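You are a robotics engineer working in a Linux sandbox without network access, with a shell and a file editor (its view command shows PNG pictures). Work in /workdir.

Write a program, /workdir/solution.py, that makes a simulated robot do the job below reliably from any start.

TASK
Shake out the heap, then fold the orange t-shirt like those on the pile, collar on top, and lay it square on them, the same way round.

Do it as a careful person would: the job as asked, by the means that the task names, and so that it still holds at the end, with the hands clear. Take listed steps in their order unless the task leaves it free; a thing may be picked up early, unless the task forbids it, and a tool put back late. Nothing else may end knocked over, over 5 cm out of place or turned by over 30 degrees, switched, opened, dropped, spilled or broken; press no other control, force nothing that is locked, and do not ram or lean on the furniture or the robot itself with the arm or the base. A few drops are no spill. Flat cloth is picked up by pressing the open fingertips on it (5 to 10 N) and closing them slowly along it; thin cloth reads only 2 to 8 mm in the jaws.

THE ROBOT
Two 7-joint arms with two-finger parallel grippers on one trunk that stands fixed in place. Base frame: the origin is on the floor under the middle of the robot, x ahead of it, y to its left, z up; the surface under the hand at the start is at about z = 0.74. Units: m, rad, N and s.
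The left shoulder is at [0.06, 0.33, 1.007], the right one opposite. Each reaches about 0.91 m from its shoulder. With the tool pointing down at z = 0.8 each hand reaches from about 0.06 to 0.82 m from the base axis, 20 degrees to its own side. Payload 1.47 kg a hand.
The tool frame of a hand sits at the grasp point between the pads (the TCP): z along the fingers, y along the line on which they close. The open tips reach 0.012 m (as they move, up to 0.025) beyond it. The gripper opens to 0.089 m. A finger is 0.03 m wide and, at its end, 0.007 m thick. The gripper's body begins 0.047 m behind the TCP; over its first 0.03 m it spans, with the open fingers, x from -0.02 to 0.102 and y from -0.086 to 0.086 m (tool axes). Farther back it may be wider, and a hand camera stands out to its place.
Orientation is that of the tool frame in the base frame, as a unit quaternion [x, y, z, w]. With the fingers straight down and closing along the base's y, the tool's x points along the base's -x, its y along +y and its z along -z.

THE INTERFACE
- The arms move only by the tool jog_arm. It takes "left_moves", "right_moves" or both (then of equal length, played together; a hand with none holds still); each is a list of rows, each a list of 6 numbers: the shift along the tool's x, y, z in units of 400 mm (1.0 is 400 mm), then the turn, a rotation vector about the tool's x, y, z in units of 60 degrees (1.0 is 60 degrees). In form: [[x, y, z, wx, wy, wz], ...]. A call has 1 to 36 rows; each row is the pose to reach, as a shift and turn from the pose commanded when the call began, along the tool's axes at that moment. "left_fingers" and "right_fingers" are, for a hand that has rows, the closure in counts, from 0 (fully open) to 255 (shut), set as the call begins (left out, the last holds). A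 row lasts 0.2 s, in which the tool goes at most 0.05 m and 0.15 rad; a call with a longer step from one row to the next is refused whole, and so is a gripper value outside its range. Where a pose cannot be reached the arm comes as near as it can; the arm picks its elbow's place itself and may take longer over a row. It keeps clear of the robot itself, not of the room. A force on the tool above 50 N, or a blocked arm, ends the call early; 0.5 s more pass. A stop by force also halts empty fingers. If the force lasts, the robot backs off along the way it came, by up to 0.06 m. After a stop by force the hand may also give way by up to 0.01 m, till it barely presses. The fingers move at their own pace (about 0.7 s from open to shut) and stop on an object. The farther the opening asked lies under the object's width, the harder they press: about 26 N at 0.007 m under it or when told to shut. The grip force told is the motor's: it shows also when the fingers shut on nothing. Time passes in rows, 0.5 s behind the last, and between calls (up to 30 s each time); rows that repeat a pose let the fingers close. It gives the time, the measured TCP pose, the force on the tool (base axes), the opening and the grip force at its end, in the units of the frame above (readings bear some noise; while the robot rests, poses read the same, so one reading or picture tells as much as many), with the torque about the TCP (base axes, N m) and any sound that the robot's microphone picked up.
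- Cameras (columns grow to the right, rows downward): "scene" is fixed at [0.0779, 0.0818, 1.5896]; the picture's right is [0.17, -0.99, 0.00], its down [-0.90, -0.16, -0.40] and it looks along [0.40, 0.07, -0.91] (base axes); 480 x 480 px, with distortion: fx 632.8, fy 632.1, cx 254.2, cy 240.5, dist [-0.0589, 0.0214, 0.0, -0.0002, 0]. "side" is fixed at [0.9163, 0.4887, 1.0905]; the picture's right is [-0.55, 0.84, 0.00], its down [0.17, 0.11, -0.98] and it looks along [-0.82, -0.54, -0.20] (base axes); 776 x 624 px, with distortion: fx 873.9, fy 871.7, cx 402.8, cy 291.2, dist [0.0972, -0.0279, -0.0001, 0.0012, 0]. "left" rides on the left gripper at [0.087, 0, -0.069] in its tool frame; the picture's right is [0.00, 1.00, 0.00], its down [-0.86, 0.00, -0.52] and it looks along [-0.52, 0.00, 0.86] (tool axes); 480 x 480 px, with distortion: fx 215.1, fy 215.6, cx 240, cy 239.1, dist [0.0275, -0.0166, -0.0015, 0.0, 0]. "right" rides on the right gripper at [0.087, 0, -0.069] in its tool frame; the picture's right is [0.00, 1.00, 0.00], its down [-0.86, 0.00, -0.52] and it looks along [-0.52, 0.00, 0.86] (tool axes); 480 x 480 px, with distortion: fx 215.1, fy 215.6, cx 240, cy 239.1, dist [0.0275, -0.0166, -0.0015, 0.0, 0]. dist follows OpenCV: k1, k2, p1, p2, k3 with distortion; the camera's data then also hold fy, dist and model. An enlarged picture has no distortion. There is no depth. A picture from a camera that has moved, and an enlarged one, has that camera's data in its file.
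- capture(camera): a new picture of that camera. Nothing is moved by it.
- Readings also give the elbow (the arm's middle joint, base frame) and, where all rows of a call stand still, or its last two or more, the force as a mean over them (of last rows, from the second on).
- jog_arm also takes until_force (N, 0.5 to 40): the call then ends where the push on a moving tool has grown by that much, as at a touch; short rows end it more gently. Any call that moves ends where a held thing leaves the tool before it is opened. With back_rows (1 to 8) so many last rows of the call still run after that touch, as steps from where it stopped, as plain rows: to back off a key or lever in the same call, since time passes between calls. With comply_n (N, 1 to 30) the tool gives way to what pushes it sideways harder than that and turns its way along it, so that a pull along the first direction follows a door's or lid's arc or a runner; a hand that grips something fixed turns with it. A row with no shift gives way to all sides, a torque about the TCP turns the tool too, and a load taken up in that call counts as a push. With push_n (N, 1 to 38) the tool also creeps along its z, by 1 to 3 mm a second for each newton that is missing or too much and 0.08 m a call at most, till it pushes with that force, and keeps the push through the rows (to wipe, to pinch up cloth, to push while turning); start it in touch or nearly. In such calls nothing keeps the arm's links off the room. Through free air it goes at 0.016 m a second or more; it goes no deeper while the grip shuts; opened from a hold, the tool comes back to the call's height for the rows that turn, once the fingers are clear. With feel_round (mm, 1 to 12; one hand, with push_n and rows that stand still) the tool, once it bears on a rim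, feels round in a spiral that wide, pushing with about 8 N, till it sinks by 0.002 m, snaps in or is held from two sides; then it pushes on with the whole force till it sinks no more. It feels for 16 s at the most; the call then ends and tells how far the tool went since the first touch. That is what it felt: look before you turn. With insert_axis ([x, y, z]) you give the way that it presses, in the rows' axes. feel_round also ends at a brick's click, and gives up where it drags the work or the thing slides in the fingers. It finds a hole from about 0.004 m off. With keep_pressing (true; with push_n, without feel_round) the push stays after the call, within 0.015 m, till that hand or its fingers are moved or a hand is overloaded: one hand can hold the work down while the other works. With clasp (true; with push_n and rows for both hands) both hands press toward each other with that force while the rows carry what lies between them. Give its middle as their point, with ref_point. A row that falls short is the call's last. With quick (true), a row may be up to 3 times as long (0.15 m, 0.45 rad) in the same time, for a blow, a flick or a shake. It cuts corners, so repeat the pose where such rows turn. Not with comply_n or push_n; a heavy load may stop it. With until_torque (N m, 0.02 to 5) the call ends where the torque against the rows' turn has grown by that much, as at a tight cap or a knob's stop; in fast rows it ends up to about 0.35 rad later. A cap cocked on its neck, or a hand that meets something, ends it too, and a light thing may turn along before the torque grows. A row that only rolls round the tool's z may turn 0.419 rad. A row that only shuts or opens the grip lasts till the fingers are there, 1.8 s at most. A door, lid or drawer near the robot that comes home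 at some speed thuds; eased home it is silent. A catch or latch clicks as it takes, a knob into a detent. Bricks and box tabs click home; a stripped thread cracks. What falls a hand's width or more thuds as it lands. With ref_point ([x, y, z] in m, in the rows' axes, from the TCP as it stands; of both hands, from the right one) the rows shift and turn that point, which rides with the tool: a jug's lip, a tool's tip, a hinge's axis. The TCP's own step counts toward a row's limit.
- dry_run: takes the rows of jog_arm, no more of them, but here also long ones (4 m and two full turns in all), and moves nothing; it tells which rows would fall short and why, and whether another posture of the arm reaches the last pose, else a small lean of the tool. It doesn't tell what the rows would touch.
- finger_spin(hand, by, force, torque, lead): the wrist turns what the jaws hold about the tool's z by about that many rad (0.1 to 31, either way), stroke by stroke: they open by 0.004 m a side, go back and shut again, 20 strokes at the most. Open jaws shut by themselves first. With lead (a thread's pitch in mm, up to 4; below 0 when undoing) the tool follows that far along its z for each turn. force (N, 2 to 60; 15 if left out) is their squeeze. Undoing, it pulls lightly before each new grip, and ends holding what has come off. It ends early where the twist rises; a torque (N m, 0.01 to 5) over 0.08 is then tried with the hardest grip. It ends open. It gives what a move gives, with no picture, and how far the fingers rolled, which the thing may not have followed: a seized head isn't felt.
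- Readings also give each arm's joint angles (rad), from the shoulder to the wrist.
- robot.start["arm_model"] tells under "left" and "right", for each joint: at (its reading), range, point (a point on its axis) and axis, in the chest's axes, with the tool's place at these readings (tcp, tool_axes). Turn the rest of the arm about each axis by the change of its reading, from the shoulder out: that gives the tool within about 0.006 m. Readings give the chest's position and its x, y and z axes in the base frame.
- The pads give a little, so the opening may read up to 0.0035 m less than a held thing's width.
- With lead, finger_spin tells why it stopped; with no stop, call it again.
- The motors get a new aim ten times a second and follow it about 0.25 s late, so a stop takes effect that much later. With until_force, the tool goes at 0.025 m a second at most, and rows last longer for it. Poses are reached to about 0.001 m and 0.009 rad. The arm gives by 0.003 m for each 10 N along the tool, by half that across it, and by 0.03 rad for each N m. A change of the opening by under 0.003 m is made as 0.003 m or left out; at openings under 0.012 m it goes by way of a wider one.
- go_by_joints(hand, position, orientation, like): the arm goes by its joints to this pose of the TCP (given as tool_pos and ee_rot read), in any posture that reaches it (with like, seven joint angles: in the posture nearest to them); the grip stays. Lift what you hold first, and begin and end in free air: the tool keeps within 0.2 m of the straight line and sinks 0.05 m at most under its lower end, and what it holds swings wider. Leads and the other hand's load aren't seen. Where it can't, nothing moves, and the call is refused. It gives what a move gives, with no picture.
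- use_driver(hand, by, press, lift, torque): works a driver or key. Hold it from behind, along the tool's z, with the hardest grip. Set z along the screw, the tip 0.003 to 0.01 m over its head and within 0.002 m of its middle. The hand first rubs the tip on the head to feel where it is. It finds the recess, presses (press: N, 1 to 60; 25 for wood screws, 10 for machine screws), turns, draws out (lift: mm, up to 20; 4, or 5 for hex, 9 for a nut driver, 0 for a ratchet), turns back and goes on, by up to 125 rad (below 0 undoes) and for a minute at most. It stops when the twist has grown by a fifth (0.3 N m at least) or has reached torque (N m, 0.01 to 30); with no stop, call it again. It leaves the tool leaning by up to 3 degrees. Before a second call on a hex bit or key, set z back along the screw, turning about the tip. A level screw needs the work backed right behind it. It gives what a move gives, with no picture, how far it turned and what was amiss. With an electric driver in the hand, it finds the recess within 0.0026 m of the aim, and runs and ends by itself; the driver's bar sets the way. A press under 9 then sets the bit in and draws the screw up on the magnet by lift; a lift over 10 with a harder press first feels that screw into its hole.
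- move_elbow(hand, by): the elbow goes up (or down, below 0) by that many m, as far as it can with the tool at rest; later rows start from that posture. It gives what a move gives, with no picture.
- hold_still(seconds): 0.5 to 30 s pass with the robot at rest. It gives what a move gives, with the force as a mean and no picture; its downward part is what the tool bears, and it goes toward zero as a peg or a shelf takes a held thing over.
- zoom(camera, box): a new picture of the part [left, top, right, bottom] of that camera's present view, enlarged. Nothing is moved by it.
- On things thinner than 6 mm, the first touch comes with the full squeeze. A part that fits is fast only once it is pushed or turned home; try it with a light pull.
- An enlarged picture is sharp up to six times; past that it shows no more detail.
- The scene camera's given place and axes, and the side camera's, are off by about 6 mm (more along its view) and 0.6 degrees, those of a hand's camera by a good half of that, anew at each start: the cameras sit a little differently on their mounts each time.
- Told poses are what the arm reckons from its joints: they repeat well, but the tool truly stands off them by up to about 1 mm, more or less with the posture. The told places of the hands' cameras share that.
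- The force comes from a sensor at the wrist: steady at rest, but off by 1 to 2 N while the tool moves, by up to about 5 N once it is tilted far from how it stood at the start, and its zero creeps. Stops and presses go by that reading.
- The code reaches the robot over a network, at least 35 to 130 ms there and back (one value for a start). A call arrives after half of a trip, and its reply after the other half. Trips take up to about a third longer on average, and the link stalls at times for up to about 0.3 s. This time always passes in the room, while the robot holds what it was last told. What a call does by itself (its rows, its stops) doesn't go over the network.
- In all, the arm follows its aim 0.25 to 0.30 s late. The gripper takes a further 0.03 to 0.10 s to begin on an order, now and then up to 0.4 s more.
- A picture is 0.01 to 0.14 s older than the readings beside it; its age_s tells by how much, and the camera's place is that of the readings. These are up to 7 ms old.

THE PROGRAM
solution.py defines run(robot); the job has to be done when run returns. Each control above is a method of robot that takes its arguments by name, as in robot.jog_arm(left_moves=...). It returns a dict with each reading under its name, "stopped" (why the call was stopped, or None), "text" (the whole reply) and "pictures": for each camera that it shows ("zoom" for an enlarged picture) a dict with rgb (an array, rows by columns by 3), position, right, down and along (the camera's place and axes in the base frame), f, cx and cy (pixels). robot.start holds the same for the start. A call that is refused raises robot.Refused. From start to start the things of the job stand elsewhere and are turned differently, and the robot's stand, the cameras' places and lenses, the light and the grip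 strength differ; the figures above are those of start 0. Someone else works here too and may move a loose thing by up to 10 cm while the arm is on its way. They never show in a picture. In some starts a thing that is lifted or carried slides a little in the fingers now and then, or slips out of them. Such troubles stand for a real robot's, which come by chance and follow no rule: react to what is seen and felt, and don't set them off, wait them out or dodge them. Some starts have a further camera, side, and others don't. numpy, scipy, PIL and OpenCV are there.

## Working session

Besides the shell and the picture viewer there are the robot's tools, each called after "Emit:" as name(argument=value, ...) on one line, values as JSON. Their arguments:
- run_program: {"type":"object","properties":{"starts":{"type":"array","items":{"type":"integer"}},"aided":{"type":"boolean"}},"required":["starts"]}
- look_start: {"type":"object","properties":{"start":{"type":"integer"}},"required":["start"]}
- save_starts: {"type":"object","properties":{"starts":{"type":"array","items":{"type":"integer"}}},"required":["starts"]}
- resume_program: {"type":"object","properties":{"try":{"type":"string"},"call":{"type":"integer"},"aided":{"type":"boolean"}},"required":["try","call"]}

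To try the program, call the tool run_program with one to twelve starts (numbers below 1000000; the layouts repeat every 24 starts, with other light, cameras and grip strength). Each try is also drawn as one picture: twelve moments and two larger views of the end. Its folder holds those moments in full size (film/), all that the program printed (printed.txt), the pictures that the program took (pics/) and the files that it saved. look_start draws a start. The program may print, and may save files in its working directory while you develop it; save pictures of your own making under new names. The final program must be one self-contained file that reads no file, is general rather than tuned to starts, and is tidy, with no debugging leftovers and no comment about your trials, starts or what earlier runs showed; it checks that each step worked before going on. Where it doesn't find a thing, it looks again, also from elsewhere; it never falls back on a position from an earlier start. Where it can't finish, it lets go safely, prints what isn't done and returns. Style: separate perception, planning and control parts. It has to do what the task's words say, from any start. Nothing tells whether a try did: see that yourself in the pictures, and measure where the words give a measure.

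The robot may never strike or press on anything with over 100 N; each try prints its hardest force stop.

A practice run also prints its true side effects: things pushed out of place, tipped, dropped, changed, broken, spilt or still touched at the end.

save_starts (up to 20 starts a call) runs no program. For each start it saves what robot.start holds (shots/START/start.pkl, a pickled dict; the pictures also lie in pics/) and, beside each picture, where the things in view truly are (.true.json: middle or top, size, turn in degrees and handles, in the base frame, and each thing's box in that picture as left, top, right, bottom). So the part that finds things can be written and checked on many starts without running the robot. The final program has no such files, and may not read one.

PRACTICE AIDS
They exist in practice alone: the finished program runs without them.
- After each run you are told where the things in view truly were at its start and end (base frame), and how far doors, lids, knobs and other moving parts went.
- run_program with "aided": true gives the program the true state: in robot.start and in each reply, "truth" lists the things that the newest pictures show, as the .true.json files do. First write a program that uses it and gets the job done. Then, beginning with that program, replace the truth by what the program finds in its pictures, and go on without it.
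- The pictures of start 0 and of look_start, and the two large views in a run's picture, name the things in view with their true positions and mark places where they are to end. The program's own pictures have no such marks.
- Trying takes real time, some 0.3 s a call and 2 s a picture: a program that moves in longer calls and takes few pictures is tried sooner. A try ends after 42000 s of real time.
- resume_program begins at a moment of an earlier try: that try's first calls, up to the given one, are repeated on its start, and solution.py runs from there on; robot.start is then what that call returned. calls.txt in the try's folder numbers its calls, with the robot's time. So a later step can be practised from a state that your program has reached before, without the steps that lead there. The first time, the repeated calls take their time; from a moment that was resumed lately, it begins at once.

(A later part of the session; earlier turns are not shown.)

Emit:
run_program(starts=[0,4,7,9,14,22,19,13,6], aided=true)

```text
start 0: the program ran to its end; ended at 85 s after 59 calls; force stops 0; side effects: none; picture: runs/007_start0/film.png
truly, at the start (base frame, m): orange t-shirt middle [0.394, 0.091, 0.772], its own corners (two of the hem, then the upper outer ends) [[0.414, 0.014, 0.741], [0.392, 0.084, 0.741], [0.482, 0.158, 0.741], [0.329, 0.023, 0.741]], the middle of its top edge [0.401, 0.178, 0.745], 21% lying open; folded orange t-shirt middle [0.497, -0.347, 0.783], turned -79.0 degrees; folded orange t-shirt middle [0.495, -0.351, 0.762], turned -80.0 degrees
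truly, at the end (base frame, m): orange t-shirt middle [0.397, 0.062, 0.748], its own corners (two of the hem, then the upper outer ends) [[0.603, -0.066, 0.743], [0.562, 0.237, 0.751], [0.302, 0.276, 0.751], [0.323, -0.138, 0.759]], the middle of its top edge [0.408, 0.071, 0.742], 67% lying open; folded orange t-shirt middle [0.497, -0.347, 0.783], turned -79.0 degrees; folded orange t-shirt middle [0.495, -0.351, 0.762], turned -80.0 degrees; pile board middle [0.492, -0.351, 0.746], turned -80.0 degrees

start 4: the program ran to its end; ended at 92 s after 60 calls; force stops 1, the hardest at 56 N; side effects: none; picture: runs/007_start4/film.png
truly, at the start (base frame, m): orange t-shirt middle [0.378, -0.086, 0.772], its own corners (two of the hem, then the upper outer ends) [[0.394, -0.164, 0.741], [0.376, -0.094, 0.741], [0.469, -0.023, 0.741], [0.31, -0.152, 0.741]], the middle of its top edge [0.388, 0.0, 0.745], 20% lying open; folded orange t-shirt middle [0.415, -0.535, 0.783], turned -74.0 degrees
truly, at the end (base frame, m): orange t-shirt middle [0.369, -0.084, 0.754], its own corners (two of the hem, then the upper outer ends) [[0.438, -0.004, 0.742], [0.441, -0.001, 0.742], [0.298, 0.109, 0.741], [0.359, -0.303, 0.758]], the middle of its top edge [0.392, -0.106, 0.742], 38% lying open; folded orange t-shirt middle [0.415, -0.535, 0.783], turned -74.0 degrees; folded orange t-shirt middle [0.413, -0.539, 0.762], turned -76.0 degrees; pile board middle [0.41, -0.539, 0.746], turned -75.0 degrees

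start 7: the program ran to its end; ended at 89 s after 53 calls; force stops 1, the hardest at 58 N; side effects: none; picture: runs/007_start7/film.png
truly, at the start (base frame, m): orange t-shirt middle [0.434, -0.052, 0.772], its own corners (two of the hem, then the upper outer ends) [[0.406, -0.126, 0.741], [0.428, -0.056, 0.741], [0.544, -0.047, 0.741], [0.341, -0.07, 0.741]], the middle of its top edge [0.488, 0.016, 0.745], 20% lying open; folded orange t-shirt middle [0.435, -0.423, 0.783], turned -100.0 degrees; folded orange t-shirt middle [0.432, -0.425, 0.762], turned -101.0 degrees; pile board middle [0.429, -0.424, 0.746], turned -100.0 degrees
truly, at the end (base frame, m): orange t-shirt middle [0.375, -0.055, 0.755], its own corners (two of the hem, then the upper outer ends) [[0.457, 0.016, 0.742], [0.433, 0.085, 0.741], [0.313, 0.137, 0.743], [0.362, -0.279, 0.76]], the middle of its top edge [0.401, -0.082, 0.742], 39% lying open; folded orange t-shirt middle [0.435, -0.423, 0.783], turned -100.0 degrees; folded orange t-shirt middle [0.432, -0.425, 0.762], turned -101.0 degrees; pile board middle [0.429, -0.424, 0.746], turned -100.0 degrees

start 9: the program ran to its end; ended at 94 s after 57 calls; force stops 1, the hardest at 59 N; side effects: none; picture: runs/007_start9/film.png
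truly, at the start (base frame, m): orange t-shirt middle [0.424, 0.049, 0.772], its own corners (two of the hem, then the upper outer ends) [[0.441, -0.028, 0.741], [0.422, 0.042, 0.741], [0.514, 0.113, 0.741], [0.357, -0.016, 0.741]], the middle of its top edge [0.434, 0.136, 0.745], 21% lying open; folded orange t-shirt middle [0.494, -0.485, 0.783], turned -93.0 degrees
truly, at the end (base frame, m): orange t-shirt middle [0.373, -0.038, 0.755], its own corners (two of the hem, then the upper outer ends) [[0.435, 0.049, 0.741], [0.43, 0.057, 0.742], [0.303, 0.151, 0.741], [0.372, -0.253, 0.754]], the middle of its top edge [0.396, -0.063, 0.742], 38% lying open; folded orange t-shirt middle [0.494, -0.485, 0.783], turned -93.0 degrees; folded orange t-shirt middle [0.492, -0.488, 0.762], turned -94.0 degrees; pile board middle [0.489, -0.487, 0.746], turned -93.0 degrees

start 14: the program ran to its end; ended at 83 s after 56 calls; force stops 1, the hardest at 54 N; side effects: none; picture: runs/007_start14/film.png
truly, at the start (base frame, m): orange t-shirt middle [0.463, -0.087, 0.772], its own corners (two of the hem, then the upper outer ends) [[0.448, -0.165, 0.741], [0.458, -0.093, 0.741], [0.57, -0.062, 0.741], [0.375, -0.122, 0.741]], the middle of its top edge [0.504, -0.011, 0.745], 21% lying open; folded orange t-shirt middle [0.509, -0.467, 0.783], turned -107.0 degrees; folded orange t-shirt middle [0.505, -0.469, 0.762], turned -108.0 degrees; pile board middle [0.503, -0.468, 0.746], turned -108.0 degrees
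truly, at the end (base frame, m): orange t-shirt middle [0.419, -0.071, 0.747], its own corners (two of the hem, then the upper outer ends) [[0.583, -0.252, 0.742], [0.599, 0.061, 0.746], [0.378, 0.126, 0.688], [0.336, -0.248, 0.762]], the middle of its top edge [0.442, -0.071, 0.742], 61% lying open; folded orange t-shirt middle [0.509, -0.467, 0.783], turned -107.0 degrees; folded orange t-shirt middle [0.505, -0.469, 0.762], turned -108.0 degrees; pile board middle [0.503, -0.468, 0.746], turned -108.0 degrees

start 22: the program ran to its end; ended at 122 s after 56 calls; force stops 0; side effects: none; picture: runs/007_start22/film.png
truly, at the start (base frame, m): orange t-shirt middle [0.623, -0.131, 0.772], its own corners (two of the hem, then the upper outer ends) [[0.62, -0.21, 0.741], [0.619, -0.138, 0.741], [0.726, -0.092, 0.741], [0.541, -0.178, 0.741]], the middle of its top edge [0.654, -0.05, 0.745], 20% lying open; folded orange t-shirt middle [0.63, -0.511, 0.783], turned -98.0 degrees
truly, at the end (base frame, m): orange t-shirt middle [0.651, -0.511, 0.812], its own corners (two of the hem, then the upper outer ends) [[0.712, -0.464, 0.801], [0.707, -0.566, 0.795], [0.731, -0.589, 0.768], [0.741, -0.452, 0.795]], the middle of its top edge [0.741, -0.548, 0.793], 27% lying open; folded orange t-shirt middle [0.63, -0.511, 0.783], turned -98.0 degrees; folded orange t-shirt middle [0.627, -0.514, 0.762], turned -100.0 degrees; pile board middle [0.624, -0.513, 0.746], turned -99.0 degrees

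start 19: the program crashed; ended at 0 s after 1 calls; force stops 0; side effects: none; picture: runs/007_start19/film.png
truly, at the start (base frame, m): orange t-shirt middle [0.601, 0.385, 0.772], its own corners (two of the hem, then the upper outer ends) [[0.622, 0.308, 0.741], [0.599, 0.378, 0.741], [0.688, 0.453, 0.741], [0.537, 0.316, 0.741]], the middle of its top edge [0.607, 0.472, 0.745], 20% lying open; folded orange t-shirt middle [0.622, -0.086, 0.783], turned -74.0 degrees; folded orange t-shirt middle [0.62, -0.09, 0.762], turned -75.0 degrees; pile board middle [0.617, -0.09, 0.746], turned -75.0 degrees
truly, at the end (base frame, m): orange t-shirt middle [0.601, 0.385, 0.772], its own corners (two of the hem, then the upper outer ends) [[0.622, 0.308, 0.741], [0.599, 0.378, 0.741], [0.688, 0.453, 0.741], [0.537, 0.316, 0.741]], the middle of its top edge [0.607, 0.472, 0.745], 20% lying open; folded orange t-shirt middle [0.622, -0.086, 0.783], turned -74.0 degrees; folded orange t-shirt middle [0.62, -0.09, 0.762], turned -75.0 degrees; pile board middle [0.617, -0.09, 0.746], turned -75.0 degrees
Traceback (most recent call last):
  File "solution.py", line 211, in run
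    op1(b,near,left); op2(b,near,left,hv); r=op3(b,near,left); xm=op4(b,near,left,*r); op5(b,near,left,xm,pile,w5)
    ~~~^^^^^^^^^^^^^
  File "solution.py", line 137, in op1
    b.joints('right',at(gr,1.0)+[0,-.15,0],Rr); b.joints('left',at(gl,.95)+[0,.06,0],Rl)
    ~~~~~~~~^^^^^^^^^^^^^^^^^^^^^^^^^^^^^^^^^^
  File "solution.py", line 91, in joints
    s.last=s.r.go_by_joints(hand=h,position=p.tolist(),orientation=Rot.from_matrix(R).as_quat().tolist(),like=like)
           ~~~~~~~~~~~~~~~~^^^^^^^^^^^^^^^^^^^^^^^^^^^^^^^^^^^^^^^^^^^^^^^^^^^^^^^^^^^^^^^^^^^^^^^^^^^^^^^^^^^^^^^^
Refused: it found no way there; nothing moved

start 13: the program ran to its end; ended at 106 s after 54 calls; force stops 0; side effects: none; picture: runs/007_start13/film.png
truly, at the start (base frame, m): orange t-shirt middle [0.509, -0.079, 0.772], its own corners (two of the hem, then the upper outer ends) [[0.543, -0.151, 0.741], [0.508, -0.086, 0.741], [0.582, 0.004, 0.741], [0.458, -0.158, 0.741]], the middle of its top edge [0.499, 0.007, 0.745], 20% lying open; folded orange t-shirt middle [0.551, -0.483, 0.783], turned -114.0 degrees; folded orange t-shirt middle [0.547, -0.485, 0.762], turned -115.0 degrees; pile board middle [0.544, -0.483, 0.746], turned -114.0 degrees
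truly, at the end (base frame, m): orange t-shirt middle [0.456, -0.098, 0.746], its own corners (two of the hem, then the upper outer ends) [[0.584, 0.127, 0.742], [0.383, 0.128, 0.738], [0.435, -0.196, 0.741], [0.637, -0.188, 0.752]], the middle of its top edge [0.424, -0.299, 0.742], 77% lying open; folded orange t-shirt middle [0.551, -0.483, 0.783], turned -114.0 degrees; folded orange t-shirt middle [0.547, -0.485, 0.762], turned -115.0 degrees; pile board middle [0.544, -0.483, 0.746], turned -114.0 degrees

start 6: the program ran to its end; ended at 93 s after 59 calls; force stops 1, the hardest at 58 N; side effects: none; picture: runs/007_start6/film.png
truly, at the start (base frame, m): orange t-shirt middle [0.545, -0.043, 0.772], its own corners (two of the hem, then the upper outer ends) [[0.521, -0.118, 0.741], [0.54, -0.048, 0.741], [0.655, -0.033, 0.741], [0.454, -0.066, 0.741]], the middle of its top edge [0.597, 0.027, 0.745], 20% lying open; folded orange t-shirt middle [0.578, -0.485, 0.783], turned -92.0 degrees; folded orange t-shirt middle [0.575, -0.488, 0.762], turned -94.0 degrees; pile board middle [0.572, -0.488, 0.746], turned -93.0 degrees
truly, at the end (base frame, m): orange t-shirt middle [0.515, -0.087, 0.748], its own corners (two of the hem, then the upper outer ends) [[0.721, -0.216, 0.742], [0.679, 0.087, 0.752], [0.422, 0.126, 0.748], [0.446, -0.294, 0.755]], the middle of its top edge [0.509, -0.079, 0.742], 68% lying open; folded orange t-shirt middle [0.578, -0.485, 0.783], turned -92.0 degrees; folded orange t-shirt middle [0.575, -0.488, 0.762], turned -94.0 degrees; pile board middle [0.572, -0.488, 0.746], turned -93.0 degrees
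```

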